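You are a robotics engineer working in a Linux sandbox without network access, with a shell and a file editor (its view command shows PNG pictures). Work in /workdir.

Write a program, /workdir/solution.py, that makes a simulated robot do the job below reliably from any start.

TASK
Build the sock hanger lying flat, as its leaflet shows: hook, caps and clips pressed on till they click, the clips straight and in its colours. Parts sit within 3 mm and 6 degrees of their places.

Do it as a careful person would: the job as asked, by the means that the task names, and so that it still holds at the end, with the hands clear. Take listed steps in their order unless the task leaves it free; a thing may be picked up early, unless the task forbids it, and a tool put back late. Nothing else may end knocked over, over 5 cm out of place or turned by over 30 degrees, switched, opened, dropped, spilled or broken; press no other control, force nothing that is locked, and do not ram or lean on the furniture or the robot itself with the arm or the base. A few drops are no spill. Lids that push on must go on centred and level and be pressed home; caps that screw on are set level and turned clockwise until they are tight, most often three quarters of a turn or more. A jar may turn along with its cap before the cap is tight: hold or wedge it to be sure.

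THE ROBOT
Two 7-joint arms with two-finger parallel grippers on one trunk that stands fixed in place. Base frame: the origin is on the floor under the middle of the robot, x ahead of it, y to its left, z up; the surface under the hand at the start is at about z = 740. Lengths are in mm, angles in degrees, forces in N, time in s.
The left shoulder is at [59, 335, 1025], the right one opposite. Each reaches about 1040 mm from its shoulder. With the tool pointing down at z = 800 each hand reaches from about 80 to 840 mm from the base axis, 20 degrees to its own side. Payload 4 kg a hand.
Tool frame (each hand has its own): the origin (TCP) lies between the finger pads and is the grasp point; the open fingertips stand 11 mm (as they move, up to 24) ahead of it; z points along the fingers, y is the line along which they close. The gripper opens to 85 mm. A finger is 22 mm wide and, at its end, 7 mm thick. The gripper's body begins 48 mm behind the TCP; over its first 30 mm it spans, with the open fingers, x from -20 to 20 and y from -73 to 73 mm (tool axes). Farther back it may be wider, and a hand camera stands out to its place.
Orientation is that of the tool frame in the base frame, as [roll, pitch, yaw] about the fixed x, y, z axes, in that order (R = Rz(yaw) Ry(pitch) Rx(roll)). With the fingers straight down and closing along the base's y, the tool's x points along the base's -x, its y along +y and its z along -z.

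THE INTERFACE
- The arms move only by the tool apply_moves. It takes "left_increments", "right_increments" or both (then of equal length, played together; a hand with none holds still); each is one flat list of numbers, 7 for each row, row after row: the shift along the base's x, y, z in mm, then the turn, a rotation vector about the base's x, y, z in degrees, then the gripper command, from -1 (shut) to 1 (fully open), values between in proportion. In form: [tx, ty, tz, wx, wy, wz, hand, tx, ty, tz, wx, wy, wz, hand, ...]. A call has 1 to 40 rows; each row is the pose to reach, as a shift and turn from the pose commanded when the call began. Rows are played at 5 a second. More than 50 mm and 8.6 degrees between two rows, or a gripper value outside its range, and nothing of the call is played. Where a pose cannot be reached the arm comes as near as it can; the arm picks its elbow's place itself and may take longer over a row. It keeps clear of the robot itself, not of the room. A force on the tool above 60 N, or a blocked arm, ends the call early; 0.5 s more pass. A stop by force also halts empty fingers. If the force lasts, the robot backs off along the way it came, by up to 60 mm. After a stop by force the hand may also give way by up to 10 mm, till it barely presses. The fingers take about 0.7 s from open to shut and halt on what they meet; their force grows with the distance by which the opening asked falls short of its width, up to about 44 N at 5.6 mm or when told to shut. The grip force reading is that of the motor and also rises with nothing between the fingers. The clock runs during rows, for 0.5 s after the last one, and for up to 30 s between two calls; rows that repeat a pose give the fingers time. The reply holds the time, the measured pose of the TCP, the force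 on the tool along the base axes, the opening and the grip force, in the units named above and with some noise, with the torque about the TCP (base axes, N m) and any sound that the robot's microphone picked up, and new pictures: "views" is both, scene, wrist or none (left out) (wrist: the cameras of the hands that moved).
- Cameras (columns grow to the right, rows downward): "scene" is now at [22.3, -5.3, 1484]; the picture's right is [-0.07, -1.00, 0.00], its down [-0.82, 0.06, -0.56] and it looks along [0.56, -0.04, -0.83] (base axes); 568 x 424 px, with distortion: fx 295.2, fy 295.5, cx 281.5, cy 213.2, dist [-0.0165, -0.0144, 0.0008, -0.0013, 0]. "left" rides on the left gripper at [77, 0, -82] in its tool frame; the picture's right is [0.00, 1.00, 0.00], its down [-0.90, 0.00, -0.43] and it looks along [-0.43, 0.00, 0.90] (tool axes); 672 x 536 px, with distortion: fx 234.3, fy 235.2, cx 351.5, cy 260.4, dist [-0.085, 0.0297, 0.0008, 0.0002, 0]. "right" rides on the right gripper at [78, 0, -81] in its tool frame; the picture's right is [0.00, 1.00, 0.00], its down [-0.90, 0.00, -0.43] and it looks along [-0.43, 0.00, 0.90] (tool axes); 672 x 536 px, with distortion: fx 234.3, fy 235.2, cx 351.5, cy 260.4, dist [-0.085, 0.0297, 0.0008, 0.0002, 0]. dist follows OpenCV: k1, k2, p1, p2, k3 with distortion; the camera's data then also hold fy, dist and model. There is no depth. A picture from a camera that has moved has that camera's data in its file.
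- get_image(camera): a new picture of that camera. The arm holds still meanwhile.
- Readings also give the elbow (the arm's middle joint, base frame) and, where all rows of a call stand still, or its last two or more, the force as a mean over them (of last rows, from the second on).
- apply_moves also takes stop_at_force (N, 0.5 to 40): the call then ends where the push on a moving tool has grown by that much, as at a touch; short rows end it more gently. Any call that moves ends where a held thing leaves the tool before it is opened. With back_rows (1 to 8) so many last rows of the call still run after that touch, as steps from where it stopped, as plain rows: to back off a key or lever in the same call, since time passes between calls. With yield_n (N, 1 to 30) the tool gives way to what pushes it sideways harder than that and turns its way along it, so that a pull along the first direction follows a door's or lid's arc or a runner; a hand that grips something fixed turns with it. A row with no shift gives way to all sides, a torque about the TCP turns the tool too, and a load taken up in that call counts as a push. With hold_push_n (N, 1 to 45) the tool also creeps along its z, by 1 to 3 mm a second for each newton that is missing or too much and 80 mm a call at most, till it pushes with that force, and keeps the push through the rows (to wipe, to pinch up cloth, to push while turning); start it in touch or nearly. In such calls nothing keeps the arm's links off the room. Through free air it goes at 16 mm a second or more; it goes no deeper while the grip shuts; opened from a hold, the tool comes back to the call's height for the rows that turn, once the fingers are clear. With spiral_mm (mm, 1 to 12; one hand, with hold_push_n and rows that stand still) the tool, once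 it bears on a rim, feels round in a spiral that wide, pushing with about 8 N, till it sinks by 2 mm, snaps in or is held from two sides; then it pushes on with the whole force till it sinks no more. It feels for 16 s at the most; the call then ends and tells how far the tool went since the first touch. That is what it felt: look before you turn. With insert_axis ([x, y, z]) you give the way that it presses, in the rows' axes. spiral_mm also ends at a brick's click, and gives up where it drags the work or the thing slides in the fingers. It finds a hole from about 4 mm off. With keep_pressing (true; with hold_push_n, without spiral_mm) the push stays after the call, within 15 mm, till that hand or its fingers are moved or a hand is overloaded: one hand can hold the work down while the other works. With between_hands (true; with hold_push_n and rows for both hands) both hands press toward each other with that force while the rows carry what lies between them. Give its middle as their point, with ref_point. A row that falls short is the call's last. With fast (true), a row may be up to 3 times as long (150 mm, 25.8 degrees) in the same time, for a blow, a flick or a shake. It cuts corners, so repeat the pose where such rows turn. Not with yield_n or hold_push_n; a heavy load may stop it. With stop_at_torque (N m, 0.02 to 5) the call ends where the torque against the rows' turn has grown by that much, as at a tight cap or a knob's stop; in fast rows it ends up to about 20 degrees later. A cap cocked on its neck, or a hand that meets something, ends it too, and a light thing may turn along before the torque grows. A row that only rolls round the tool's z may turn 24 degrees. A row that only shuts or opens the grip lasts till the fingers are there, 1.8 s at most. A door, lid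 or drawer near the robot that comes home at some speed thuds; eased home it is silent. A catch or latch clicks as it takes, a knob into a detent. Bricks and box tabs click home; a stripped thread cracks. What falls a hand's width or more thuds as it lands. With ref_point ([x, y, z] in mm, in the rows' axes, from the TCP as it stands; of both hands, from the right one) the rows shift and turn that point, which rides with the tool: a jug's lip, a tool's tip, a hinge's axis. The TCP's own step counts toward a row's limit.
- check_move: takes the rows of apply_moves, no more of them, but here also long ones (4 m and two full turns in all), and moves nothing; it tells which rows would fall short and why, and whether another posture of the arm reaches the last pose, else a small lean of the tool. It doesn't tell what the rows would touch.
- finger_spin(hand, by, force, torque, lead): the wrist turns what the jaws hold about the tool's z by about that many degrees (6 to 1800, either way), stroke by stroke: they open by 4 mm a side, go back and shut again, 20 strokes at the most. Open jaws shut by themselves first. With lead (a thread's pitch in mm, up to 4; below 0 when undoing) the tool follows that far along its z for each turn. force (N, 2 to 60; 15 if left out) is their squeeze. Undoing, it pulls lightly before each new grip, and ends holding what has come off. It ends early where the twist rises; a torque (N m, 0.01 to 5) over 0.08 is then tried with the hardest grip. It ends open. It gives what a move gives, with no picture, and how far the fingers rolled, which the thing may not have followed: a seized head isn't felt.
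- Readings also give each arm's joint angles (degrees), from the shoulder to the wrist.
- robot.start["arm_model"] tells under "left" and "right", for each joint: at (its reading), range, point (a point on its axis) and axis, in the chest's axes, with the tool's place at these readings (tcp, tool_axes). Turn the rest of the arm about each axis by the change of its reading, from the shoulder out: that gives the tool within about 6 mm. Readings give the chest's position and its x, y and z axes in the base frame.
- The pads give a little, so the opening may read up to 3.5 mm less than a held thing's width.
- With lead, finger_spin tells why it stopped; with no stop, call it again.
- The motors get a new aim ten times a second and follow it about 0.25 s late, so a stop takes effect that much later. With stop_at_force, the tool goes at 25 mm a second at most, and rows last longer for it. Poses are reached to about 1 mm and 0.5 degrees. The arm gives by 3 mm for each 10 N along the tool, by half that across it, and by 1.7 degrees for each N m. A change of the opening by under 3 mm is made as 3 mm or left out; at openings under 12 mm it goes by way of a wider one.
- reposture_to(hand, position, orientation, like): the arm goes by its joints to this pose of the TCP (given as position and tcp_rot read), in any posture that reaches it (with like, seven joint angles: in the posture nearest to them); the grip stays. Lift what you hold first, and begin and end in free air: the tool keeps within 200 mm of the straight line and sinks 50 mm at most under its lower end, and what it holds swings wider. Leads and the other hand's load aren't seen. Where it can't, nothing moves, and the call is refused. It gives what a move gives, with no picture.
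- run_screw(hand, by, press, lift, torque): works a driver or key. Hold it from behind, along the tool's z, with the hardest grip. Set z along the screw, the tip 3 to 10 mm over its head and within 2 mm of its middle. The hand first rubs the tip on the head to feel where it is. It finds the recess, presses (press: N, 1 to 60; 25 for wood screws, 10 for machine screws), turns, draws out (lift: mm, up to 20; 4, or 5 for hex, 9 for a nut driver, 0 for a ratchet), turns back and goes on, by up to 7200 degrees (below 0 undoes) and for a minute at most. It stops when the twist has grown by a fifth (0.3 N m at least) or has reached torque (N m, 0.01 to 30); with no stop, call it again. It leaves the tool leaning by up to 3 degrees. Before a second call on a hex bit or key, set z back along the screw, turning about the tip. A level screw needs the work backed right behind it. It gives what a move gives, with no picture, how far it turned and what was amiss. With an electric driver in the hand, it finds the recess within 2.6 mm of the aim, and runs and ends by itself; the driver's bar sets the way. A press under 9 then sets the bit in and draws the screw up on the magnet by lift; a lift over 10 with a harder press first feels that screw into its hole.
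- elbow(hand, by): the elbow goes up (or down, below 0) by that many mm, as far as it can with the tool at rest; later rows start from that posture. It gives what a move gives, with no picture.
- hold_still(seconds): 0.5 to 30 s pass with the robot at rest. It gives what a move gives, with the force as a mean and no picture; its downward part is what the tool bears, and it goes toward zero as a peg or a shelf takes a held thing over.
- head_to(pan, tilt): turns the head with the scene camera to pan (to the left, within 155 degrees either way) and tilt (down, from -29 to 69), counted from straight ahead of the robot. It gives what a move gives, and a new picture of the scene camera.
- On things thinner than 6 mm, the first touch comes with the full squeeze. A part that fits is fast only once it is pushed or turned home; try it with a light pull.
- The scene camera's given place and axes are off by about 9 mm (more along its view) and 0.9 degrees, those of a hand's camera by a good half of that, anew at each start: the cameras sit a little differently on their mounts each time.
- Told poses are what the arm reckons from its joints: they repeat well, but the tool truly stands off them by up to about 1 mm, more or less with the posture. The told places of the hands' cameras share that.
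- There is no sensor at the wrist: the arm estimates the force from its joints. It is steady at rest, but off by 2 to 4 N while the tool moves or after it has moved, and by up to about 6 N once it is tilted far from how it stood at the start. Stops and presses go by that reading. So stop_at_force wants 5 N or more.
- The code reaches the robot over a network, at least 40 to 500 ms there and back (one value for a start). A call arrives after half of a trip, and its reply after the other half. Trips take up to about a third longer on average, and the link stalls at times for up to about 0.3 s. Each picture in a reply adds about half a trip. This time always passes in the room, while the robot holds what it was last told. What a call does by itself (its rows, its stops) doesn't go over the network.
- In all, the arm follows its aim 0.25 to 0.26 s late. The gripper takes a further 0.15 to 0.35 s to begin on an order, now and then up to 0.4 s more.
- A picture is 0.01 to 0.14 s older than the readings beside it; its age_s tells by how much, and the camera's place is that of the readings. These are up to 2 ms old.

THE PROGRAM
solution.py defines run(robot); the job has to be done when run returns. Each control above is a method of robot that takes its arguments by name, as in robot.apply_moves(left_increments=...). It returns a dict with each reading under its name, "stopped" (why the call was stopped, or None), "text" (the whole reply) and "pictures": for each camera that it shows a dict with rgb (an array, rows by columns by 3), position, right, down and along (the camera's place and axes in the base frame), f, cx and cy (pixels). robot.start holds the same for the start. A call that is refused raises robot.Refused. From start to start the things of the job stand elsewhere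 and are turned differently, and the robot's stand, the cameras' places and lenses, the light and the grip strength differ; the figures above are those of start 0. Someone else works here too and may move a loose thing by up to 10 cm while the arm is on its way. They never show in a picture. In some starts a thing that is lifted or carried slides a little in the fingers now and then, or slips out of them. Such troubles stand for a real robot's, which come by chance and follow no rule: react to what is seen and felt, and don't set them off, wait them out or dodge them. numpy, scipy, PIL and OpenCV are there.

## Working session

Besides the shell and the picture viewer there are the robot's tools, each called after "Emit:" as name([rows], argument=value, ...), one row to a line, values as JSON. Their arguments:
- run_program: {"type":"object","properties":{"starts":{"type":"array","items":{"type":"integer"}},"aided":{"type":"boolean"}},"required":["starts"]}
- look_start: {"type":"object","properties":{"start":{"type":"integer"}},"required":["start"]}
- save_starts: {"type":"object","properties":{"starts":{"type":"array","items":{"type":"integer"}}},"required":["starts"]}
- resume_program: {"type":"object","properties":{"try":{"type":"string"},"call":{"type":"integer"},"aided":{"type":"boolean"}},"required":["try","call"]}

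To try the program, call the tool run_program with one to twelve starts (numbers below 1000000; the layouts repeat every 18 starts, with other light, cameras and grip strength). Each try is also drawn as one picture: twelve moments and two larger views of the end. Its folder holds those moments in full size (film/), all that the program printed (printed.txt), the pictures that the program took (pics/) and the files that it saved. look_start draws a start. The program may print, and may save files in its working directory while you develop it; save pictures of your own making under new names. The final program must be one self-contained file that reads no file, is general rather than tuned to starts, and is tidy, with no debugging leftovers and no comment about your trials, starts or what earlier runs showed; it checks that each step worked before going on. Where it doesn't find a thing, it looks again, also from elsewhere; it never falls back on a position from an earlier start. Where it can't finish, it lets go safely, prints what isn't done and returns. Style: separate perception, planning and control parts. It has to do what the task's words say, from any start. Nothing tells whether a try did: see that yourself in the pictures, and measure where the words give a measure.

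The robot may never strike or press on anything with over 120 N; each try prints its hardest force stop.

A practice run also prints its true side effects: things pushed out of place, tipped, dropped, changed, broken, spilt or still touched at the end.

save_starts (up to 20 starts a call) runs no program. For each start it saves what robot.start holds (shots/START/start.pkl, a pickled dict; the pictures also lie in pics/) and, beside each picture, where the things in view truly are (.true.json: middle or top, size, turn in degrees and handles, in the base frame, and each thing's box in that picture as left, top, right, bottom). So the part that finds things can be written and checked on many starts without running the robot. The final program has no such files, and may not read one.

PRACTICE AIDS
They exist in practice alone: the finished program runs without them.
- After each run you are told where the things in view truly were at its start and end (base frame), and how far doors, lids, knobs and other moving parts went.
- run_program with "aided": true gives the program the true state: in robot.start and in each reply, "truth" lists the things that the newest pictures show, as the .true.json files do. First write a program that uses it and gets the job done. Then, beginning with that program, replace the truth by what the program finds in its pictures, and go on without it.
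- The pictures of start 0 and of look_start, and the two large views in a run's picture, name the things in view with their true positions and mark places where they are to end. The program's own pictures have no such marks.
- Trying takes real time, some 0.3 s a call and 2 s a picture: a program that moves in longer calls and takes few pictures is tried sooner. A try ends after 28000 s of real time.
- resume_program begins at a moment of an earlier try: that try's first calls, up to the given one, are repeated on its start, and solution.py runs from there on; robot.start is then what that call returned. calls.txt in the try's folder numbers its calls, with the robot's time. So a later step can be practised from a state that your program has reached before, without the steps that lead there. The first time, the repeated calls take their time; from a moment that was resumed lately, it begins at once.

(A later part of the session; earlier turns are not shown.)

```bash
cd /workdir && cat src/30_scene.py; cat build.sh; cat wrap/dev_wrap.py; cat ed.py rs.py lg sm
```

```text
def find_held(view, part):
    """A part as it really lies between the fingers, given how it should."""
    pivot = view.tool @ shift(z=finger_reach(view.width) - 4)
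    target, best = (view, SHAPES[part.kind], part.colour, None), None
    spread = [3, 0.5, 1, 0, 0, 0] if part.kind == 'cap' else [3, 0.5, 1, 0.5, 3, 2]
    for slid in (0, -6, 6):
        start = pivot @ shift(slid) @ inverse(pivot) @ part.pose
        pose, found = fit([target], start, pivot, spread, [8, 5, 3, 2, 2])
        if best is None or found > best.score + 0.1:
            best = replace(part, pose=pose, score=found)
        if best.score > 0.7:
            break
    return best


# ======================================================================================
# Perception: what is known of the scene
# ======================================================================================

class Scene:
    """Where the board, the leaflet, the loose parts and the growing hanger are."""

    def __init__(self, board, rim, frame):
        self.board, self.rim, self.leaflet = board, rim, None
        self.frame, self.bar = Part('frame', 'white', frame), None
        self.loose, self.steps = [self.frame], []
        self.fresh = []  # the loose parts that the last picture showed closely
        self.passed_on = None  # the part that was laid down last

    @property
    def level(self):
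        return self.board[2, 3]

    @property
    def slots(self):
        return [slot for step in self.steps for slot in step]

    def missing(self, kind):
        return [slot for slot in self.slots if slot.kind == kind and not slot.filled]

    def lacks(self, kind, colour=None):
        return not self.steps or any(colour in (None, slot.colour) for slot in self.missing(kind))

    def next_slots(self):
        """The empty slots of the first step that isn't finished."""
        return next((empty for step in self.steps if (empty := [slot for slot in step if not slot.filled])), [])

    @property
    def linked(self):
        return len(self.missing('link')) < len(END_PINS)

    def slot_of(self, kind):
        return next(slot for slot in self.slots if slot.kind == kind)

    def rail(self, kind):
        return {'frame': self.frame, 'bar': self.bar}.get(kind)

    @property
    def rails(self):
        """The frame and the bar, once they have been put in their places."""
        return [self.rail(slot.kind) for slot in self.slots if slot.kind in FACES and slot.filled]

    def place(self, slot):
        return (self.board if slot.base == 'board' else self.rail(slot.base).pose) @ slot.seat

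    def offset(self, rail):
        """How the frame or the bar lies in the axes of its place."""
        return inverse(self.place(self.slot_of(rail.kind))) @ rail.pose

    def askew(self, slot):
        """By how much a mounted part has swung about its pin. A link shows it by where the bar is."""
        if slot.kind != 'link' or not slot.filled:
            return slot.askew
        x, y, _ = apply(inverse(self.frame.pose) @ self.bar.pose, [0, slot.seat[1, 3], 0])
        return np.degrees(np.arctan2(slot.seat[1, 3] - y, -x))

    def swung(self, slot):
        """The pose in which a slot's part really lies."""
        pin = [RAIL_SPACING / 2 if slot.kind == 'link' else 0, 0, 0]
        return self.place(slot) @ turned_about(np.eye(4), pin, self.askew(slot) * UP)

    def built(self):
        return [self.rail(slot.kind) or Part(slot.kind, slot.colour, self.swung(slot), slot=slot)
                for slot in self.slots if slot.filled]

    def planned(self, site=None):
        """The parts of the finished hanger: where it is being built, or with its frame at another site."""
        poses, parts = {'board': self.board}, []
        if site is None and self.slot_of('frame').filled:
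            site = self.frame.pose
        for slot in self.slots:
            poses[slot.kind] = site if slot.kind == 'frame' and site is not None else poses[slot.base] @ slot.seat
            parts.append(Part(slot.kind, slot.colour, poses[slot.kind]))
        return parts

    def relief(self, parts):
        return Relief(self.board, self.rim, parts)

    def others(self, part):
        return self.built() + [other for other in self.loose if other is not part]

    def obstacles(self, part, more=()):
        """The relief among which a part is handled; what sits on the frame goes along with that."""
        riders = [] if part is self.frame else self.built()
        return self.relief([*riders, *more, *(other for other in self.loose if other is not part)])

    def fill(self, slot, part):
        slot.filled = True
        if slot.kind == 'bar':
            self.bar = part
        if part in self.loose:
            self.loose.remove(part)

    def loosen(self, rail):
        """Counts the frame or the bar among the loose parts again."""
        self.slot_of(rail.kind).filled, self.bar = False, None if rail is self.bar else self.bar
        self.loose.append(rail)

    def take(self, part):
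        self.loose.remove(part)
        self.fresh = []
        part.handled, part.misses, part.slot = part.handled + 1, 0, None

    def observe(self, view, focus, radius, held=None):
        """Brings the loose parts around a point up to date."""
        def wanted(points):
            return np.linalg.norm((points - focus)[..., :2], axis=-1) < radius

        known = self.built() + ([held] if held else [])
        relief, found = self.relief(self.built()), []
        hidden = grown(view.mask(LEAFLET_STAND, self.leaflet), 6)
        for kind, colour in [('clip', colour) for colour in CLIP_COLOURS] + [('bar', 'teal')]:
            if self.lacks(kind, colour):
                alike = [part for part in known if part.colour == colour]
                found += find_by_colour(view, relief, colour, wanted, hidden | view.silhouette(alike))
        hidden |= view.silhouette(known + found + [self.frame] + [part for part in self.loose if not wanted(part.middle)])
        for kind, find in (('link', find_links), ('cap', find_caps)):
            if self.lacks(kind):
                found += find(view, relief, wanted, hidden)
                hidden |= view.silhouette(found)
        self.merge(view, focus, [part for part in found if view.share(part) > 0.8])

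    def merge(self, view, focus, found):
        self.fresh = []
        for old in [part for part in self.loose if part is not self.frame]:
            near = [new for new in found if new.name == old.name and np.linalg.norm(new.middle - old.middle) < 30]
            close = np.linalg.norm((old.middle - focus)[:2]) < 50
            if near:
                new = min(near, key=lambda new: np.linalg.norm(new.middle - old.middle))
                found.remove(new)
                if old.kind == 'cap' and old.handled and old.rest == new.rest == 1 and abs(wrap(new.yaw - old.yaw)) > 90:
                    new.pose = turned_about(new.pose, new.middle, 180 * UP)  # its two ends look alike from the side
                old.pose, old.rest, old.score = new.pose, new.rest, new.score
                self.fresh += [old] * bool(close)
            elif close and view.share(old) > 0.8:
                self.loose.remove(old)
        self.loose += found

    def track(self, view, rail, held=None):
        """Follows the frame or the bar as it shifts a little. Returns how well it was seen."""
        load = view.silhouette([held] if held else [], 3)
        hidden = load | view.silhouette([part for part in self.others(rail) if part is not rail], 3)
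        targets = [(view, FACES[rail.kind], FACE_COLOURS[rail.kind], hidden)]
        linked = [slot.seat[1, 3] for slot in self.slots if slot.kind == 'link' and slot.filled]
        for slot in self.slots:
            if slot.kind == 'cap' and slot.base == rail.kind and slot.seat[1, 3] in linked:
                shape, colour = (SHAPES['cap'], 'black') if slot.filled else (BARE_PIN, rail.colour)
                targets.append((view, [apply(slot.seat, solid) for solid in shape], colour, load))
        below = apply(inverse(rail.pose), place_of(view.pose))[1]
        pose, found = fit(targets, rail.pose, rail.pose @ shift(0, below), [3, 3, 1, 0, 0, 1.5], [8, 5, 3, 2, 2])
        if found > 0.5:
            rail.pose = at_height(pose, self.level)
        return found

    def work_lies_still(self, view, held=None):
        """Whether the frame and the bar lie about where they did, as far as a view shows them."""
        return all([self.track(view, rail, held) > 0.7 for rail in self.rails if view.share(rail) > 0.3])

    def seat_error(self, view, slot):
        """How a mounted part lies in the axes of its place, or None if it isn't seen there."""
        place, swivels = self.place(slot), slot.kind in ('hook', 'clip')
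        spread, best, error = [1.5, 1.5, 0, 0, 0, 0 if slot.kind == 'cap' else 6], 0.4, None
        for angle in sorted(range(-63, 64, 9), key=abs) if swivels else (0,):
            start = self.swung(slot) @ turn(z=angle)
            pose, found = fit([(view, SHAPES[slot.kind], slot.colour, None)], start, start, spread, [8, 5, 3, 2, 2])
            if found > best and (angle == 0 or distance(pose, place) < 3):
                best, error = found + 0.05, inverse(place) @ pose
            if best > 0.7:
                break
        if swivels and error is not None:
            slot.askew = heading(error)
        return error

    def lies_on_pins(self, view, slot, error):
        """Whether a link lies in its place, with the bar's pin standing up through its eye."""
        if error is None or np.hypot(*error[:2, 3]) > 3.5 or abs(heading(error)) > 4:
            return False
        pin = apply(self.place(slot) @ error, [[[-RAIL_SPACING / 2, 0, z] for z in range(7, 13)]])
        return sample(view.matte('teal'), view.pixels(pin)).mean() > 0.5

    def locate_work(self, view):
        """Finds the frame and the bar anew in a view from high up. Returns whether they were found."""
        if self.track(view, self.frame) < 0.7:
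            pose = find_rail([view], self.board, 'frame', 'white')
            if pose is None:
                return False
            self.frame.pose = pose
        if self.bar and self.track(view, self.bar) < 0.7:
            if not self.linked:
                self.loosen(self.bar)
            else:
                pose = find_rail([view], self.board, 'bar', 'teal', heading(self.frame.pose) + np.arange(-30, 31, 2))
                self.bar.pose = self.bar.pose if pose is None else pose
        return all(self.track(view, rail) > 0.6 for rail in (self.frame, self.bar) if rail)
#!/bin/bash
# build.sh [final] [extra python lines]
cd /workdir
cat src/*.py > solution.py
if [ "$1" != final ]; then
  cat wrap/dev_wrap.py >> solution.py
  [ -n "$1" ] && printf '%s\n' "$1" >> solution.py
fi
python3 -c "import ast;ast.parse(open('solution.py').read())" && wc -l solution.py


# ---------------------------------------------------------------- development logging
import pickle, time, traceback, functools
np.set_printoptions(suppress=True, precision=2, linewidth=250)
LOG = open('log.txt', 'w')
DEV = dict(depth=0, calls=0, looks=[], t=0.0, cpu=time.process_time())
def P(*a): print('  ' * DEV['depth'] + ' '.join(str(x) for x in a), file=LOG, flush=True)
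def ps(pose): return f'[{pose[0,3]:.1f} {pose[1,3]:.1f} {pose[2,3]:.1f} h{heading(pose):.1f} t{np.degrees(np.arccos(np.clip(pose[2,2],-1,1))):.1f}]'
def ts(pose):
    y = heading(pose @ DOWN); r = rotation_vector(turn(z=-y) @ pose @ DOWN)
    return f'[{pose[0,3]:.1f} {pose[1,3]:.1f} {pose[2,3]:.1f} y{y:.1f} p{-r[1]:.1f} r{r[0]:.1f}]'
def show(x):
    if isinstance(x, Part): return f'{x.name} r{x.rest} {ps(x.pose)} s{x.score:.2f}'
    if isinstance(x, Slot): return f'<{x.name}>'
    if isinstance(x, Grasp): return f'G({show(x.part)} tool{ts(x.tool)} w{x.width:.1f} o{x.opening:.1f})'
    if isinstance(x, Plan): return f'Plan({x.side} {show(x.grasp)} -> {show(x.slot) if x.slot else ps(x.target)})'
    if isinstance(x, Nudge): return f'Nudge({x.side} {show(x.part)} tool{ts(x.tool)} {show(x.stroke)})'
    if isinstance(x, Removal): return f'Removal({x.side} {show(x.grasp)} by {ps(x.motion)})'
    if isinstance(x, View): return f'view{getattr(x, "number", "")}'
    if isinstance(x, np.ndarray): return (ts(x) if x[2, 2] < -0.2 else ps(x)) if x.shape == (4, 4) else str(x)
    if isinstance(x, (list, tuple)): return '(' + ', '.join(show(y) for y in x[:12]) + ')'
    if isinstance(x, float): return f'{x:.2f}'
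    return str(x)[:80]
def traced(owner, name, result=True, args=True):
    f = getattr(owner, name) if owner else globals()[name]
    @functools.wraps(f)
    def g(*a, **k):
        P(f'> {name}', *(show(x) for x in a[1 if owner else 0:] if args)); DEV['depth'] += 1; t0 = time.process_time()
        try: r = f(*a, **k)
        finally: DEV['depth'] -= 1
        if result and r is not None: P(f'< {name}', show(r), f'({time.process_time() - t0:.1f}s)')
        return r
    setattr(owner, name, g) if owner else globals().__setitem__(name, g)
class Spy:
    def __init__(self, robot): self.r, self.start, self.Refused = robot, robot.start, robot.Refused
    def __getattr__(self, name):
        def call(**k):
            try: o = getattr(self.r, name)(**k)
            except self.Refused as x: P('REFUSED', name, x); raise
            DEV['calls'] += 1; DEV['t'] = o.get('t', DEV['t']); DEV['reply'] = o
            side = k.get('hand') or k.get('camera') or ('left' if 'left_increments' in k else 'right')
            if name != 'get_image':
                pose = shift(*o[side + '_position']); pose[:3, :3] = Rotation.from_euler('xyz', o[side + '_tcp_rot'], degrees=True).as_matrix()
                n = len(k.get(side + '_increments', ())) // 7
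                P(f'#{DEV["calls"]} {DEV["t"]:.0f}s {side[0]} {name if not n else n}', ts(pose), 'F', np.array(o.get(side + '_mean force', o[side + '_contact_force'])).round(0), f'w{o[side + "_width"]}',
                  {a: b for a, b in k.items() if a in ('stop_at_force', 'hold_push_n')} or '', 'STOP ' + str(o['stopped'])[-50:] if o.get('stopped') else '', 'HEARD ' + str(o['heard']) if o.get('heard') else '')
            return o
        return call
_look = Arm.look
def look(self):
    v = _look(self); v.number = DEV['calls'] + 1; b = DEV.get('builder'); sc = b and b.scene
    parts = lambda l: [(p.kind, p.colour, p.pose.copy(), p.rest) for p in l]
    DEV['looks'].append(dict(n=v.number, side=self.side, tool=v.tool, width=v.width, mount=self.camera.mount, cast=self.camera.cast, calibrated=self.camera.calibrated,
        held=self.grasp and parts([self.held])[0], truth=DEV['reply'].get('truth'),
        scene=sc and dict(board=sc.board, rim=sc.rim, leaflet=sc.leaflet, frame=sc.frame.pose, bar=sc.bar and sc.bar.pose, loose=parts(sc.loose), slots=[(s.colour, s.filled) for s in sc.slots])))
    P(f'#{DEV["calls"]} picture {v.number:03d}_{self.side}')
    return v
Arm.look = look
_observe = Scene.observe
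def observe(self, view, focus, radius, held=None):
    t0 = time.process_time(); before = {id(p): (p, p.pose) for p in self.loose}; _observe(self, view, focus, radius, held)
    P(f'observe {show(view)} {np.array(focus)} {radius:.0f} ({time.process_time() - t0:.1f}s)')
    for p in self.loose:
        if id(p) not in before: P('   new', show(p))
        elif p in self.fresh: P('   fresh', show(p), 'moved', (p.pose - before[id(p)][1])[:3, 3])
    for p, _ in before.values():
        if p not in self.loose: P('   gone', show(p))
Scene.observe = observe
_track = Scene.track
def track(self, view, rail, held=None):
    b = rail.pose; f = _track(self, view, rail, held); P('track', rail.kind, f'{f:.2f}', ps(rail.pose), 'moved', ps(inverse(b) @ rail.pose)); return f
Scene.track = track
_held = find_held
def find_held(view, part):
    r = _held(view, part); d = inverse(part.pose) @ r.pose; P('held', show(r), 'moved', d[:3, 3], rotation_vector(d)); return r
for _o, _names in ((Scout, 'find_workplace survey read_leaflet look_at review search'), (Builder, 'recover'),
                   (Handler, 'pick ease_off_work nudge move_work lay_down thread thread_link press_with_fingertips mount straighten withdraw')):
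    for _n in _names.split(): traced(_o, _n)
traced(Planner, 'next_plan', args=False); traced(Scene, 'fill'); traced(Scene, 'loosen'); traced(Arm, 'press'); traced(None, 'calibrate', args=False)
_seat = Scene.seat_error
def seat_error(self, view, slot):
    r = _seat(self, view, slot); P('seat', slot.name, None if r is None else ps(r)); return r
Scene.seat_error = seat_error
_inspect = Scout.inspect
def inspect(self):
    r = _inspect(self); P('INSPECTED', '; '.join(f"{s.name[4:]} " + ('None' if e is None else f'{e[0,3]:.1f} {e[1,3]:.1f} h{heading(e):.1f}') for s, e in r.items())); return r
Scout.inspect = inspect
_init = Scout.__init__
def __init__(self, arms): DEV['builder'] = self; _init(self, arms)
Scout.__init__ = __init__
_Tinit = Trouble.__init__
def _t(self, *a): P('!! TROUBLE', *a); _Tinit(self, *a)
Trouble.__init__ = _t
_run = run
def run(robot):
    try: _run(Spy(robot))
    except Exception: P(traceback.format_exc()); print(traceback.format_exc()[-900:])
    finally:
        P('END', DEV['calls'], 'calls', DEV['t'], 's; cpu', round(time.process_time() - DEV['cpu']))
        pickle.dump(dict(looks=DEV['looks'], start={k: v for k, v in robot.start.items() if k != 'pictures'}), open('looks.pkl', 'wb'))
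def sub(path, old, new, count=1):
    path='/workdir/'+path; s=open(path).read(); assert old in s, (path, old[:60]); open(path,'w').write(s.replace(old,new,count))
def between(path, first, last, new):
    path='/workdir/'+path; s=open(path).read(); a=s.index(first); b=s.index(last,a) if last else len(s); open(path,'w').write(s[:a]+new+s[b:])
HEAD,KIT,VIEW,LAY,FIND,S,KIN,P,A,SC,H,J=['src/'+n+'.py' for n in '00_head 10_parts 20_view 24_layout 26_find 30_scene 40_kinematics 44_plan 60_arm 62_scout 64_handler 70_job'.split()]
W='wrap/dev_wrap.py'
"""rs.py RUN CALL [extra] : solution.py that takes up the state of the last picture up to CALL"""
import sys,pickle,glob,base64,subprocess
d=sorted(glob.glob(f'runs/*{sys.argv[1]}*'))[-1]; call=int(sys.argv[2]); L=pickle.load(open(d+'/looks.pkl','rb'))
looks=[l for l in L['looks'] if l['n']<=call+1]
state=dict(start={k:L['start'][k] for k in ('arm_model','chest position')},scene=looks[-1]['scene'],side=looks[-1]['side'],
  cams={s:[(l['mount'],l['cast']) for l in looks if l['side']==s][-1] for s in ('left','right')})
subprocess.run(['./build.sh','MOST_TROUBLES = 8; MOST_STEPS = 60'])
open('solution.py','a').write(f"STATE = pickle.loads(__import__('base64').b64decode({base64.b64encode(pickle.dumps(state))!r}))\n"+open('wrap/resume.py').read()+(open(sys.argv[3]).read() if len(sys.argv)>3 else ''))
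#!/bin/bash
# lg RUN FROM TO : compact log;  lg RUN g PATTERN
f=$(ls -d runs/*$1* | tail -1)/log.txt
c() { sed "s/{'stop_at_force': \([0-9]*\)}/s\1/; s/{'hold_push_n': \([0-9]*\)}/H\1/; s/  */ /g; s/ *$//; s/; the commanded pose is now the measured one//; s/ t0.0\]/]/g; s/ 749.[0-9] / /g" | cut -c1-${W:-170}; }
if [ "$2" = g ]; then grep -nE "$3" $f | c; else sed -n "$2,$3p" $f | grep -v 'next_plan$' | c; fi
#!/bin/bash
# sm RUN [FROM [N]] : one line per pick / trouble
f=$(ls -d runs/*$1* | tail -1)/log.txt
grep -nE "TROUBLE|INSPECTED|> straighten|> nudge|> move_work|> press_with|END|^ *> pick|> lay_down|> mount|> search|loosen|Traceback" $f | awk -F: -v a=${2:-0} '$1>=a' | sed -E "s/ +/ /g; s/; the commanded pose is now the measured one//; s/ t0.0\]/]/g; s/ 749.[0-9] / /g; s/\.[0-9]+//g; s/ s[01] tool\[[-0-9 ]*/ [/; s/> pick G\(//; s/the (left|right) arm was stopped: stopped in//" | awk '/> (lay_down|mount)/{sub(/^[0-9]+: ?> (lay_down|mount)/," ->"); printf "%s",$0; next}{printf "\n%s",$0}' | cut -c1-${W:-170} | head -${3:-70}
```

```bash
cd /workdir && n=$(grep -n '#435 ' runs/033_start54/log.txt | head -1 | cut -d: -f1); ./lg 033_start54 $((n-8)) $((n+75)); cat wrap/resume.py
```

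```text
 #432 795s l 1 [470.8 -136.5 815.1 y0.4 p4.1 r-0.2] F [ 1. 0. -1.] w85.1
 #433 picture 434_left
 track frame 0.92 [494.1 -20.9 h-0.1] moved [0.7 0.1 0.0 h0.2]
 seat the frame's clip 6 [-0.5 -0.5 0.0 h0.1]
< next_plan Plan(right G(yellow clip r0 [503.5 -211.2 h65.1] s0.82 tool[492.4 -235.1 777.4 y65.1 p12.0 r-0.0] w18.6 o34.6) -> <the frame's clip 5>) (0.1s)
#434 799s l 15 [249.3 400.2 999.9 y0.1 p0.1 r-0.3] F [ 0. -1. 1.] w85.1
> look_at yellow clip r0 [503.5 -211.2 h65.1] s0.82 65.05
 #435 802s r 11 [480.9 -258.4 837.9 y64.9 p12.1 r0.2] F [-1. 1. -0.] w85.1
 #436 picture 437_right
 observe view437 [ 485.81 -249.25 755.99] 110 (0.6s)
 fresh yellow clip r0 [504.7 -211.5 h65.0] s0.70 moved [ 1.19 -0.3 0. ]
< next_plan Plan(right G(yellow clip r0 [504.7 -211.5 h65.0] s0.70 tool[493.5 -235.4 777.4 y65.0 p12.0 r-0.0] w18.6 o34.6) -> <the frame's clip 5>) (0.0s)
> pick G(yellow clip r0 [504.7 -211.5 h65.0] s0.70 tool[493.5 -235.4 777.4 y65.0 p12.0 r-0.0] w18.6 o34.6)
 #437 804s r 5 [493.6 -235.3 801.0 y65.0 p11.9 r-0.0] F [0. 0. 1.] w34.0
 #438 806s r 7 [494.1 -235.3 777.9 y65.0 p11.9 r-0.0] F [-0. 0. 1.] w34.0 s8
 #439 808s r 1 [494.2 -235.3 778.1 y65.0 p11.9 r-0.0] F [-0. 0. 1.] w18.4
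 #440 810s r 6 [493.7 -235.7 820.6 y65.0 p11.9 r-0.1] F [ 0. -0. -1.] w17.3
> mount <the frame's clip 5>
 #441 813s r 13 [451.3 -90.7 799.9 y-0.0 p12.2 r-0.1] F [-1. 1. 1.] w17.3
 #442 picture 443_right
 held yellow clip r0 [481.5 -91.1 770.2 h-0.9 t4.9] s0.62 moved [ 4.02 -0.35 -0.74] [ 0.49 -4.55 -0.9 ]
 track frame 0.90 [494.6 -20.9 h-0.0] moved [0.5 -0.0 0.0 h0.1]
 #443 815s r 2 [466.8 -89.4 799.6 y0.6 p7.4 r-0.4] F [-1. 0. 0.] w17.3
 > thread [467.0 -89.8 792.1 y0.9 p7.4 r-0.5] [467.0 -89.8 781.1 y0.9 p7.4 r-0.5] 3
 #444 816s r 2 [467.2 -89.7 791.9 y1.0 p7.4 r-0.4] F [-0. -0. 1.] w17.3
 #445 818s r 9 [467.7 -89.7 786.9 y1.1 p7.6 r-0.4] F [-1. -0. 1.] w17.3 s8 STOP es on the row's line, as far along as the tool got
 #446 819s r 2 [467.7 -89.9 792.6 y1.1 p7.2 r-0.3] F [-0. 0. -1.] w17.3
 #447 820s r 2 [466.2 -89.9 792.4 y1.1 p7.2 r-0.3] F [ 0. 0. -0.] w17.3
 #448 822s r 9 [465.8 -89.5 787.0 y1.1 p7.2 r-0.3] F [-0. 0. 2.] w17.3 s8 STOP es on the row's line, as far along as the tool got
 #449 823s r 2 [466.2 -89.8 792.3 y0.8 p7.1 r-0.7] F [-1. 0. -0.] w17.3
 #450 824s r 2 [466.7 -91.2 792.4 y0.8 p7.6 r-0.6] F [-0. 0. 0.] w17.3
 #451 827s r 9 [467.7 -90.7 787.1 y0.8 p7.5 r-0.6] F [0. 0. 1.] w17.3 s8 STOP es on the row's line, as far along as the tool got
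 #452 828s r 2 [466.9 -90.8 792.5 y0.8 p7.5 r-0.6] F [ 0. 1. -2.] w17.3
 < thread False (0.0s)
 #453 829s r 4 [466.5 -90.9 823.2 y0.8 p7.5 r-0.6] F [-0. 1. -1.] w17.3
 #454 831s r 5 [450.4 -89.9 802.9 y0.8 p7.1 r-0.3] F [-0. 0. 0.] w17.3
 #455 picture 456_right
 held yellow clip r0 [477.2 -90.2 769.3 h0.4 t2.6] s0.67 moved [-0.65 -0.15 -1.38] [ 0.17 -2.82 0.55]
 track frame 0.87 [493.5 -22.0 h-0.4] moved [-1.1 -1.1 0.0 h-0.3]
 #456 832s r 2 [467.5 -90.5 802.9 y0.1 p4.5 r-0.6] F [-0. -0. 1.] w17.3
 > thread [467.8 -90.2 794.8 y0.1 p4.5 r-0.6] [467.8 -90.2 783.8 y0.1 p4.5 r-0.6] 5
 #457 834s r 2 [467.4 -90.1 795.2 y0.1 p4.6 r-0.6] F [-1. 1. 1.] w17.3
 #458 836s r 9 [468.3 -89.4 787.5 y0.1 p4.5 r-0.5] F [-1. 0. 0.] w0.0 s8 STOP stop)
 < thread True (0.0s)
 #459 838s r 5 [468.0 -88.7 782.2 y0.1 p4.5 r-0.6] F [-0. 1. 1.] w0.0 s8
 > press [480.53 -89.84 765.6 ]
 #460 840s r 8 [466.0 -91.2 773.8 y0.1 p4.1 r-0.4] F [ 1. 1. 33.] w0.0 H32
 #461 842s r 8 [466.3 -91.2 773.7 y-0.0 p3.3 r-0.3] F [ 3. 0. 47.] w0.0 H45
 #462 844s r 8 [465.7 -90.3 773.9 y-0.0 p4.8 r-0.2] F [-0. 1. 2.] w0.0 H2
 #463 846s r 1 [465.6 -92.1 774.4 y0.2 p4.6 r-0.7] F [ 0. -0. 4.] w9.5
 #464 848s r 6 [465.5 -91.7 814.8 y0.2 p4.7 r-0.6] F [-0. 1. 0.] w9.5
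 > press_with_fingertips <the frame's clip 5>
 #465 850s r 3 [465.9 -92.1 880.3 y0.2 p4.8 r-0.6] F [-0. 0. -0.] w9.5
 #466 853s r reposture_to [466.2 -92.3 880.8 y0.1 p4.8 r-0.7] F [-0. 0. -1.] w9.5
 #467 854s r 3 [478.7 -90.7 815.1 y-0.1 p-8.1 r0.3] F [-0. 2. 0.] w9.5
 #468 856s r 1 [478.6 -90.8 815.5 y-0.1 p-8.1 r0.3] F [-0. 2. 1.] w85.1
 #469 picture 470_right
 track frame 0.61 [492.7 -6.9 h-0.3] moved [-0.9 15.1 0.0 h0.0]
 seat the frame's clip 5 [0.5 2.4 0.0 h-19.6]
 > straighten <the frame's clip 5>
 #470 857s r 3 [478.6 -91.1 880.6 y-0.1 p-8.0 r0.3] F [-0. 1. 0.] w85.1
 #471 860s r reposture_to [478.8 -91.0 881.2 y-0.1 p-8.1 r0.2] F [-1. 0. -1.] w85.1
 #472 862s r 8 [461.9 -65.5 816.7 y-19.9 p28.0 r0.3] F [0. 0. 2.] w85.1
 #473 863s r 1 [462.1 -65.4 816.7 y-19.8 p28.0 r0.3] F [0. 1. 2.] w85.1
 #474 picture 475_right
 track frame 0.92 [494.7 -5.0 h-0.2] moved [2.1 1.9 0.0 h0.1]
 seat the frame's clip 5 [0.0 0.1 0.0 h-19.4]
 #475 865s r 1 [462.1 -65.4 816.8 y-19.9 p28.0 r0.3] F [0. 1. 2.] w32.8
 #476 867s r 3 [464.6 -63.2 795.9 y-19.4 p28.0 r-0.4] F [-1. 1. 2.] w32.8
 #477 869s r 7 [465.2 -63.4 779.4 y-19.5 p28.1 r-0.0] F [-1. 1. 3.] w32.8 s8
 #478 870s r 1 [464.8 -63.2 777.9 y-19.5 p28.1 r-0.0] F [-0. 1. 2.] w18.4
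 #479 872s r 5 [462.2 -74.2 777.6 y-0.4 p27.9 r-0.0] F [-3. 2. 6.] w18.4
 #480 874s r 1 [462.2 -74.1 777.4 y-0.5 p28.0 r-0.1] F [-0. 0. 2.] w28.1
 #481 876s r 6 [462.9 -73.8 817.6 y-0.5 p28.1 r-0.0] F [-1. 0. 0.] w28.1
 #482 878s r 6 [480.2 -73.3 816.3 y-0.1 p-8.0 r0.2] F [ 0. 2. -1.] w28.1
 #483 880s r 1 [480.2 -73.4 816.1 y-0.1 p-8.0 r0.1] F [ 0. 2. -1.] w84.8
 #484 picture 485_right
 track frame 0.91 [493.7 -5.3 h-0.5] moved [-1.1 -0.3 0.0 h-0.3]
 seat the frame's clip 5 [-1.2 -0.2 0.0 h-0.3]
 #485 882s r 1 [480.2 -73.4 816.1 y-0.1 p-8.0 r0.1] F [ 0. 2. -1.] w0.0
 #486 884s r 3 [479.3 -74.5 799.5 y-0.6 p-8.0 r0.2] F [-0. 1. -1.] w0.0
 #487 886s r 11 [480.1 -73.6 789.4 y-1.0 p-7.9 r-0.2] F [-0. 1. 1.] w0.0 s8 STOP es on the row's line, as far along as the tool got
_kin = Kinematics.__init__
Kinematics.__init__ = lambda self, start, side: _kin(self, STATE['start'], side)
def explore(self):
    S = STATE['scene']; sc = self.scene = Scene(S['board'], S['rim'], S['frame']); sc.leaflet = S['leaflet']
    sc.loose = [sc.frame if q[0] == 'frame' else Part(*q) for q in S['loose']]
    cs = [c for c, _ in S['slots']]; sc.steps = building_steps(cs[-12:-6], cs[-6:])
    for s, (c, fl) in zip(sc.slots, S['slots']): s.filled = fl
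    if S['bar'] is not None: sc.bar = Part('bar', 'teal', S['bar'])
    self.arms.set_room(middle=sc.board[1, 3], half_width=TABLE_WIDTH / 2 - 10, leaflet=sc.leaflet, leaflet_width=LEAFLET_WIDTH + 20)
    for arm, other in itertools.permutations(self.arms):
        arm.reach.set_room(other_hand=place_of(other.reach.parking) + [30, 0, 0])
        arm.camera.mount, arm.camera.cast = STATE['cams'][arm.side]; arm.camera.calibrated = True
    self.arms.working = self.arms.both[STATE['side']]
Scout.explore = explore
```

```bash
cd /workdir && cat src/10_parts.py; grep -n "^458\|^ *458" runs/033_start54/calls.txt | cut -c1-600; cat runs/033_start54/printed.txt | cut -c1-300
```

```text
# ======================================================================================
# The kit. A part's x points toward the hook's end of the finished hanger, its z up from
# its underside. A shape is a list of convex solids, each given by its corners.
# ======================================================================================

def prism(outline, bottom, top):
    return [np.array([[x, y, z] for z in {bottom, top} for x, y in outline], float)]


def box(x0, x1, y0, y1, bottom, top):
    return prism(list(itertools.product((x0, x1), (y0, y1))), bottom, top)


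def arc(x, y, radius, angles):
    return [(x + radius * np.cos(a), y + radius * np.sin(a)) for a in np.radians(angles)]


def disc(x, y, radius, bottom, top):
    return prism(arc(x, y, radius, np.arange(0, 360, 15)), bottom, top)


def ring(x, y, inner, outer, bottom, top, first=0.0, last=360.0):
    angles = np.linspace(first, last, 19)
    return [prism(arc(x, y, inner, pair) + arc(x, y, outer, pair), bottom, top)[0]
            for pair in zip(angles, angles[1:])]


def beam(start, end, width, bottom, top):
    """A straight strip in short lengths, so that it can bend with the lens."""
    start, end = np.array(start, float), np.array(end, float)
    length = np.linalg.norm(end - start)
    across = np.array([start[1] - end[1], end[0] - start[0]]) * width / 2 / length
    stations = np.linspace(start, end, int(length // 25) + 2)
    return [prism([a - across, a + across, b - across, b + across], bottom, top)[0]
            for a, b in zip(stations, stations[1:])]


def mirrored(shape):
    return shape + [solid * [1, -1, 1] for solid in shape]


RAIL_WIDTH, RAIL_HEIGHT = 18.0, 10.0
CLIP_PINS = np.linspace(115, -115, 6)  # along a rail, from left to right
END_PINS = (150.0, -150.0)
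SHORT_PIN_TOP, END_PIN_TOP = 18.0, 23.0
APEX = 48.0
RAIL_SPACING = 96.0
FRAME_ON_BOARD = 30.0  # ahead of the board's middle: there the whole hanger lies on the board
CAP_SEAT = 15.0
CLIP_COLOURS = ('red', 'yellow', 'blue')


def rail(bottom):
    return beam((0, -160), (0, 160), RAIL_WIDTH, bottom, RAIL_HEIGHT)


def triangle(bottom):
    struts = mirrored(beam((2.4, 148), (48.15, 8), 11.65, bottom, RAIL_HEIGHT))
    return rail(bottom) + struts + disc(APEX, 0, 12, bottom, RAIL_HEIGHT)


RAIL_PINS = ([disc(0, y, 3, RAIL_HEIGHT, SHORT_PIN_TOP)[0] for y in CLIP_PINS]
             + [disc(0, y, 3, RAIL_HEIGHT, END_PIN_TOP)[0] for y in END_PINS])
BARE_PIN = disc(0, 0, 3, -0.5, END_PIN_TOP - CAP_SEAT)  # what a link leaves free, in the axes of the cap's seat
FACES = {'frame': triangle(RAIL_HEIGHT), 'bar': rail(RAIL_HEIGHT) + disc(9, 0, 9, RAIL_HEIGHT, RAIL_HEIGHT)}
FACE_SEEMS_LOWER = 0.85  # than it is, since its lit edges are rounded
SHAPES = {
    'frame': triangle(0) + RAIL_PINS + disc(APEX, 0, 3, RAIL_HEIGHT, SHORT_PIN_TOP),
    'bar': rail(0) + disc(9, 0, 9, 0, RAIL_HEIGHT) + RAIL_PINS,
    'hook': (ring(0, 0, 3.4, 7.5, 10, 14) + box(5, 15, -4, 4, 10, 14) + box(14.5, 33, -6, 6, 0, 14)
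             + ring(52, 0, 17.7, 25.8, 0, 14, -180, 100)),
    'link': (ring(48, 0, 3.4, 9, 0, 4.5) + ring(-48, 0, 3.4, 9, 0, 4.5) + beam((-43, 0), (43, 0), 12, 0, 4.5)
             + box(-24, 24, -6, 6, 4.5, 13)),
    'clip': (ring(0, 0, 3.4, 7.5, 10, 14) + box(-44, -5, -2.2, 2.2, 10, 14)
             + prism([(-75, -5.3), (-75, 5.3), (-60.5, -7.9), (-60.5, 7.9), (-44, -7.2), (-44, 7.2)], 0, 14)
             + mirrored(prism([(-44, 2.2), (-44, 7.2), (-13, 5.4), (-13, 9.3)], 0, 14))),
    'cap': [np.vstack(disc(0, 0, 8, 0, 9.8) + disc(0, 0, 6.2, 11.5, 11.5) + disc(0, 0, 3, 12, 12))],
}
HULLS = {kind: (corners := np.vstack(shape))[ConvexHull(corners).vertices] for kind, shape in SHAPES.items()}
MIDDLES = {'frame': (10, 0, 5), 'bar': (0, 0, 5), 'hook': (44, 0, 7), 'link': (0, 0, 5),
           'clip': (-42, 0, 7), 'cap': (0, 0, 6)}
RESTS = {  # the turns after which a part lies still; the first is the right way up
    'frame': [turn()],
    'bar': [turn(), turn(y=90), turn(y=-90)],
    'hook': [turn(), turn(x=180)],
    'link': [turn(), turn(x=111), turn(x=180)],
    'clip': [turn(), turn(x=90), turn(x=-90), turn(x=180)],
    'cap': [turn(), turn(y=90), turn(y=180)],
}


def cloud(shape, step=1.5):
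    """Points along the edges and across the faces of a shape."""
    points = []
    for solid in shape:
        for a, b in itertools.combinations(solid, 2):
            points.append(np.linspace(a, b, int(np.linalg.norm(b - a) / step) + 2))
    points = np.vstack(points)
    return points[np.unique(np.round(points / step), axis=0, return_index=True)[1]]


CLOUDS = {kind: cloud(shape) for kind, shape in SHAPES.items()}


def lying(kind, rest, x, y, yaw, level):
    """The pose of a part that lies on a level surface with its middle over x, y."""
    pose = turn(z=yaw) @ RESTS[kind][rest] @ shift(*-np.array(MIDDLES[kind], float))
    return shift(x, y, level - apply(pose, HULLS[kind])[:, 2].min()) @ pose


@dataclass(eq=False)
class Part:
    kind: str
    colour: str
    pose: np.ndarray
    rest: int = 0  # which of RESTS it lies in
    score: float = 0.0  # how well it matched the picture
    handled: int = 0  # how often it was taken up
    failures: int = 0  # how often something went wrong with it
    misses: int = 0  # how often the fingers failed to take it as it lies now
    nudges: int = 0  # how often it was slid along to make room for them
    slot: 'Slot' = None  # the one on whose pin it was put
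    doubted: bool = False  # it may not lie as it seems to, so it is laid down afresh before it is mounted

    @property
    def middle(self):
        return apply(self.pose, MIDDLES[self.kind])

    @property
    def lean(self):
        """Its pose without the turn of its rest."""
        return self.pose @ inverse(RESTS[self.kind][self.rest])

    @property
    def yaw(self):
        return heading(self.lean)

    @property
    def tilt(self):
        return np.degrees(np.arccos(min(1.0, self.lean[2, 2])))

    @property
    def hemmed_in(self):
        """Whether the fingers have shown that they don't get at it as it lies."""
        return self.misses >= 2

    @property
    def name(self):
        return f'{self.colour} {self.kind}'


@dataclass(eq=False)
class Slot:
    """A part's place in the finished hanger."""
    kind: str
    colour: str
    base: str  # what it sits on
    seat: np.ndarray  # its pose in the axes of that
    name: str
    filled: bool = False
    askew: float = 0.0  # by how much its hook or clip was seen to have swung about the pin
    turns: int = 0  # how often its part was turned straight


def building_steps(frame_colours, bar_colours):
    """The leaflet's steps in their order, each as the slots that it fills."""
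    ends = list(zip(SIDES, END_PINS))
    return [
        [Slot('frame', 'white', 'board', shift(FRAME_ON_BOARD), 'the frame')],
        [Slot('hook', 'teal', 'frame', shift(APEX), 'the hook')],
        [Slot('bar', 'teal', 'frame', shift(-RAIL_SPACING), 'the bar')],
        [Slot('link', 'grey', 'frame', shift(-RAIL_SPACING / 2, y, RAIL_HEIGHT), f'the {side} link')
         for side, y in ends],
        [Slot('cap', 'black', base, shift(0, y, CAP_SEAT), f"the {base}'s {side} cap")
         for base in ('frame', 'bar') for side, y in ends],
        *([Slot('clip', colour, base, shift(0, y), f"the {base}'s clip {number}")
           for number, (colour, y) in enumerate(zip(colours, CLIP_PINS), 1)]
          for base, colours in (('frame', frame_colours), ('bar', bar_colours)))]


BOARD_DEPTH, BOARD_WIDTH, BOARD_THICKNESS = 340.0, 880.0, 9.0
BOARD = [box(x, x + 34, y, y + 40, 0, 0)[0] for x in np.arange(-170, 170, 34) for y in np.arange(-440, 440, 40)]
TABLE_HEIGHT, TABLE_WIDTH = 740.0, 1240.0
LEAFLET_WIDTH, LEAFLET_HEIGHT, LEAFLET_LEAN = 420.0, 297.0, 30.0
FULL_OPENING = 85.0


def finger_reach(width):
    """How far the fingertips stand ahead of the grasp point."""
    return 24 - 57 + np.sqrt(57 ** 2 - (width / 2 - 6) ** 2)


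def hand_shape(width):
    """The gripper as its own camera sees it."""
    half, tip = width / 2, finger_reach(width)
    finger = (box(-11, 11, half, half + 7.5, tip - 38, tip)
              + [np.array([[x, y, z] for x in (-12, 12)
                           for y, z in ((half + 2, tip - 18), (half + 9, tip - 18), (half + 2, tip - 45),
                                        (half + 30, tip - 45), (half + 30, tip - 56))])]
              + [np.array([[x, y, z] for x in (-20, 20)
                           for y, z in ((half, tip - 41), (half + 32, tip - 48), (6, -85), (75, -85))])])
    return mirrored(finger) + box(-20, 20, -40, 40, -85, -47)
458:458 836.0 s apply_moves
Trouble: the left arm was stopped: stopped in row 6 (left hand): the held thing left the tool; the commanded pose is now the measured one
The sock hanger is built.
```

```bash
cd /workdir && cat src/40_kinematics.py
```

```text
# ======================================================================================
# Planning: the arm's reach and the room
# ======================================================================================

CAMERA_IN_TOOL = np.array([77.0, 0.0, -82.0])
WRIST_IN_TOOL = np.array([0.0, 0.0, -310.0])
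HAND_BALLS = np.array([  # x, y, z in the tool frame and radius
    [0, 0, 5, 22], [0, 30, -20, 22], [0, -30, -20, 22], [0, 52, -60, 23], [0, -52, -60, 23],
    [0, 0, -90, 42], [77, 0, -92, 34], [0, 0, -150, 48], [0, 0, -230, 48], [0, 0, -310, 55]], float)
ELBOW_RADIUS = 80.0
JOINT_MARGIN = np.array([8.0, 6.0, 8.0, 3.0, 8.0, 4.0, 8.0])
LEAST_ELBOW_BEND, LEAST_WRIST_BEND = 18.0, 14.0
JOINT_STIFFNESS = np.array([930.0] * 4 + [415.0] * 3)  # N m per radian
GIVE_ALONG, GIVE_ACROSS, GIVE_AROUND = 0.32, 0.06, 1.2  # of the hand itself: mm per N, and degrees per N m
ROW_SHIFT, ROW_TURN = 45.0, 8.0


class Kinematics:
    """One arm's joints, and how they move when the tool is led along a path."""

    def __init__(self, start, side):
        model, chest = start['arm_model'][side], np.array(start['chest position'])
        self.zero = np.array(model['at'], float)
        self.points = np.array(model['point']) + chest
        self.axes = np.array(model['axis']) / np.linalg.norm(model['axis'], axis=1)[:, None]
        self.cross = np.array([np.cross(np.eye(3), axis) for axis in self.axes])
        self.tool = shift(*(np.array(model['tcp']) + chest))
        self.tool[:3, :3] = Rotation.from_matrix(np.array(model['tool_axes']).T).as_matrix()
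        limits = np.array(model['range'])
        self.low, self.high = limits[:, 0] + JOINT_MARGIN, limits[:, 1] - JOINT_MARGIN
        self.low[3], self.low[5] = LEAST_ELBOW_BEND, LEAST_WRIST_BEND
        self.shoulder = self.points[1]

    def forward(self, joints):
        """The tool's pose, a point on each joint's axis, and the Jacobian (m and rad)."""
        angles = np.radians(joints - self.zero)[:, None, None]
        turns = np.eye(3) + np.sin(angles) * self.cross + (1 - np.cos(angles)) * self.cross @ self.cross
        pose, points, axes = np.eye(4), np.empty((7, 3)), np.empty((7, 3))
        for i, (point, rotation) in enumerate(zip(self.points, turns)):
            points[i], axes[i] = pose[:3, :3] @ point + pose[:3, 3], pose[:3, :3] @ self.axes[i]
            pose[:3, :3] = pose[:3, :3] @ rotation
            pose[:3, 3] = points[i] - pose[:3, :3] @ point
        pose = pose @ self.tool
        return pose, points, np.vstack([np.cross(axes, pose[:3, 3] - points).T / 1000, axes.T])

    def follow(self, joints, goal):
        """The joints after the least motion that brings the tool to a near pose, or None."""
        for _ in range(8):
            pose, _, jacobian = self.forward(joints)
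            twist = goal[:3, :3] @ pose[:3, :3].T
            error = np.r_[(goal[:3, 3] - pose[:3, 3]) / 1000, (twist - twist.T)[[2, 0, 1], [1, 2, 0]] / 2]
            if np.abs(error).max() < 1e-3:
                return joints
            step = np.linalg.solve(jacobian @ jacobian.T + 1e-5 * np.eye(6), error)
            joints = joints + np.degrees(jacobian.T @ step)
        return None

    def give(self, joints, lever):
        """The shift and turn that have to be asked of the tool for each newton of push down at a lever."""
        pose, _, jacobian = self.forward(joints)
        torque, along = np.cross(lever / 1000, -UP), -pose[2, 2] * pose[:3, 2]
        motion = jacobian @ (jacobian.T @ np.r_[-UP, torque] / JOINT_STIFFNESS)
        return (motion[:3] * 1000 + GIVE_ALONG * along - GIVE_ACROSS * (UP + along),
                np.degrees(motion[3:]) + GIVE_AROUND * torque)

    def swivel(self, joints):
        """How far the elbow has swung to the left of its highest place."""
        points = self.forward(joints)[1]
        reach = points[5] - points[1]
        left = np.cross(UP, reach)
        top = np.cross(reach, left)
        elbow = points[3] - points[1]
        return np.degrees(np.arctan2(elbow @ left / np.linalg.norm(left), elbow @ top / np.linalg.norm(top)))

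    def with_swivel(self, joints, swivel):
        """The joints that hold the tool still while the elbow swings to this angle, or None."""
        pose = self.forward(joints)[0]
        for _ in range(30):
            now = self.swivel(joints)
            if abs(swivel - now) < 1:
                return joints
            idle = np.linalg.svd(self.forward(joints)[2])[2][-1]
            step = (swivel - now) / (self.swivel(joints + idle) - now)
            joints = self.follow(joints + idle * np.clip(step, -10, 10), pose)
            if joints is None:
                break
        return None

    def path(self, joints, start, goal, row_shift=ROW_SHIFT):
        """Evenly spaced poses to the goal, turning the way round that the wrist allows."""
        yaws = [heading(pose @ DOWN) for pose in (start, goal)]
        tilts = [rotation_vector(turn(z=-yaw) @ pose @ DOWN) for yaw, pose in zip(yaws, (start, goal))]
        reaches = [apply(pose, WRIST_IN_TOOL) - self.shoulder for pose in (start, goal)]
        swing = wrap(np.degrees(np.arctan2(reaches[1][1], reaches[1][0]) - np.arctan2(reaches[0][1], reaches[0][0])))
        sense = -np.sign(self.axes[6] @ self.tool[:3, 2])
        spin = wrap(yaws[1] - yaws[0])
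        if abs(spin) > 20:
            spin = min((spin - 360, spin, spin + 360), key=lambda s: abs(joints[6] + sense * (s - swing)))
        travel = goal[:3, 3] - start[:3, 3]
        count = int(np.ceil(max(1, np.linalg.norm(travel) / row_shift,
                                (abs(spin) + np.linalg.norm(tilts[1] - tilts[0])) / ROW_TURN)))
        return [shift(*(start[:3, 3] + s * travel)) @ turn(z=yaws[0] + s * spin)
                @ turn(*(tilts[0] + s * (tilts[1] - tilts[0]))) @ DOWN for s in np.arange(1, count + 1) / count]

    def rehearse(self, joints, goals, room, spare=0.0):
        """The joints after passing through the goals, or None if a limit or the room is in the way."""
        pose = self.forward(joints)[0]
        low, high = np.minimum(self.low + spare, joints - 2), np.maximum(self.high - spare, joints + 2)
        least = min(spare, self.clearance(joints, room) - 2)
        for goal in goals:
            for pose in self.path(joints, pose, goal):
                joints = self.follow(joints, pose)
                if joints is None or np.any(joints < low) or np.any(joints > high):
                    return None
                if self.clearance(joints, room) < least:
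                    return None
        return joints

    def clearance(self, joints, room):
        pose, points, _ = self.forward(joints)
        balls = np.vstack([np.c_[apply(pose, HAND_BALLS[:, :3]), HAND_BALLS[:, 3]],
                           np.c_[[(points[3] + points[5]) / 2, points[3]], [ELBOW_RADIUS] * 2],
                           np.c_[apply(pose, room.load), np.zeros(len(room.load))]])
        return room.clearance(balls[:, :3], balls[:, 3])


@dataclass
class Room:
    """What an arm has to keep clear of: the walls at the table's sides, the leaflet and the other hand."""
    middle: float = 0.0
    half_width: float = 500.0
    leaflet: np.ndarray = None  # the middle of its lower edge; x points to its back, y along the edge
    leaflet_width: float = TABLE_WIDTH
    other_hand: np.ndarray = None
    load: np.ndarray = field(default_factory=lambda: np.zeros((0, 3)))  # points of a held part, in the tool frame

    def clearance(self, centres, radii):
        gaps = self.half_width - np.abs(centres[:, 1] - self.middle)
        if self.other_hand is not None:
            apart = centres - self.other_hand
            gaps = np.minimum(gaps, np.linalg.norm(np.c_[apart[:, :2], np.minimum(apart[:, 2], 0)], axis=1) - 110)
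        if self.leaflet is not None:
            x, y, z = apply(inverse(self.leaflet), centres).T
            lean = np.radians(LEAFLET_LEAN)
            outside = np.array([z * np.sin(lean) - x * np.cos(lean), np.abs(y) - self.leaflet_width / 2,
                                z - LEAFLET_HEIGHT * np.cos(lean)])
            gaps = np.minimum(gaps, np.linalg.norm(np.maximum(outside, 0), axis=0))
        return float((gaps - radii).min() - 6)


class Reach:
    """Finds the ways by which one arm gets to poses."""
    SWING_HEIGHT = 880.0  # the elbow is swung only with the hand this high
    LONGEST, EASY = 718.0, (460.0, 650.0)  # distances from the shoulder to the wrist

    def __init__(self, kinematics, side):
        self.kinematics, self.outward = kinematics, 1 if side == 'left' else -1
        self.room, self.known = Room(), {}
        self.neutral = shift(500, 260 * self.outward, self.SWING_HEIGHT) @ tool_axes(0, 0)
        joints = kinematics.zero
        for pose in kinematics.path(joints, kinematics.tool, self.neutral):
            joints = kinematics.with_swivel(kinematics.follow(joints, pose), 0)
        self.postures = [kinematics.with_swivel(joints, swivel) for swivel in (0, 15, -15)]

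    @property
    def parking(self):
        """Where the hand waits while the other works."""
        aside = min(400, self.outward * self.room.middle + self.room.half_width - 140)
        return shift(250, self.outward * aside, 1000) @ tool_axes(0, 0)

    def set_room(self, **changes):
        self.room, self.known = replace(self.room, **changes), {}

    def stretch(self, wrists):
        return np.linalg.norm(wrists - self.kinematics.shoulder, axis=-1)

    def strain(self, wrists):
        """How far wrist places lie outside the easy range."""
        stretch = self.stretch(wrists)
        return np.maximum(0, np.maximum(self.EASY[0] - stretch, stretch - self.EASY[1]))

    def allows(self, pose, rise=50.0):
        """Whether the hand can come down to a pose from above."""
        if self.stretch(apply(pose, WRIST_IN_TOOL)) > self.LONGEST:
            return False
        key = (*np.round(pose[:3, 3] / 3), *np.round(pose[:3, :3] * 40).ravel(), rise)
            self.known[key] = any(self.kinematics.rehearse(joints, [shift(z=rise) @ pose, pose], self.room, 4) is not None
                                  for joints in self.postures)

    def route(self, joints, goals, then, load):
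        """Legs to the goals, from which the arm can then go on, or None.

        A leg is a list of poses, and the joints to which the elbow is swung before it or None.
        """
        kinematics, room = self.kinematics, replace(self.room, load=load)

        def onward(joints, legs, swivels):
            for swivel in swivels:
                start = joints if swivel is None else kinematics.with_swivel(joints, swivel)
                if start is None or kinematics.clearance(start, room) < min(0, kinematics.clearance(joints, room)):
                    continue
                end = kinematics.rehearse(start, legs[0] + (then if len(legs) == 1 else []), room)
                if end is None or swivel is None and len(legs) == 1 and abs(kinematics.swivel(end)) > 30:
                    continue
                rest = onward(end, legs[1:], (None, 0, 15, -15, 30, -30)) if len(legs) > 1 else []
                if rest is not None:
                    return [(None if swivel is None else start, legs[0])] + rest
            return None

        pose = kinematics.forward(joints)[0]
        high = at_height(pose, max(pose[2, 3], self.SWING_HEIGHT))
        for legs in ([goals], [[high], goals], [[self.neutral], goals], [[high], [self.neutral], goals]):
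            route = onward(joints, legs, [None])
            if route:
                return route
        return None

    def viewpoints(self, point, gap, yaw, pitch, roll=0.0, ray=-27.0):
        """Poses from which the camera sees a point from that far, along a ray that many degrees off the fingers."""
        outward = np.r_[(point - self.kinematics.shoulder)[:2], 0]
        for lean in (0, 10, -10, 20, -20, 30):
            axes = turn(*np.cross(outward, UP) * lean / np.linalg.norm(outward)) @ tool_axes(yaw, pitch, roll)
            sight = CAMERA_IN_TOOL + gap * np.array([np.sin(np.radians(ray)), 0, np.cos(np.radians(ray))])
            yield shift(*(point - apply(axes, sight))) @ axes
```

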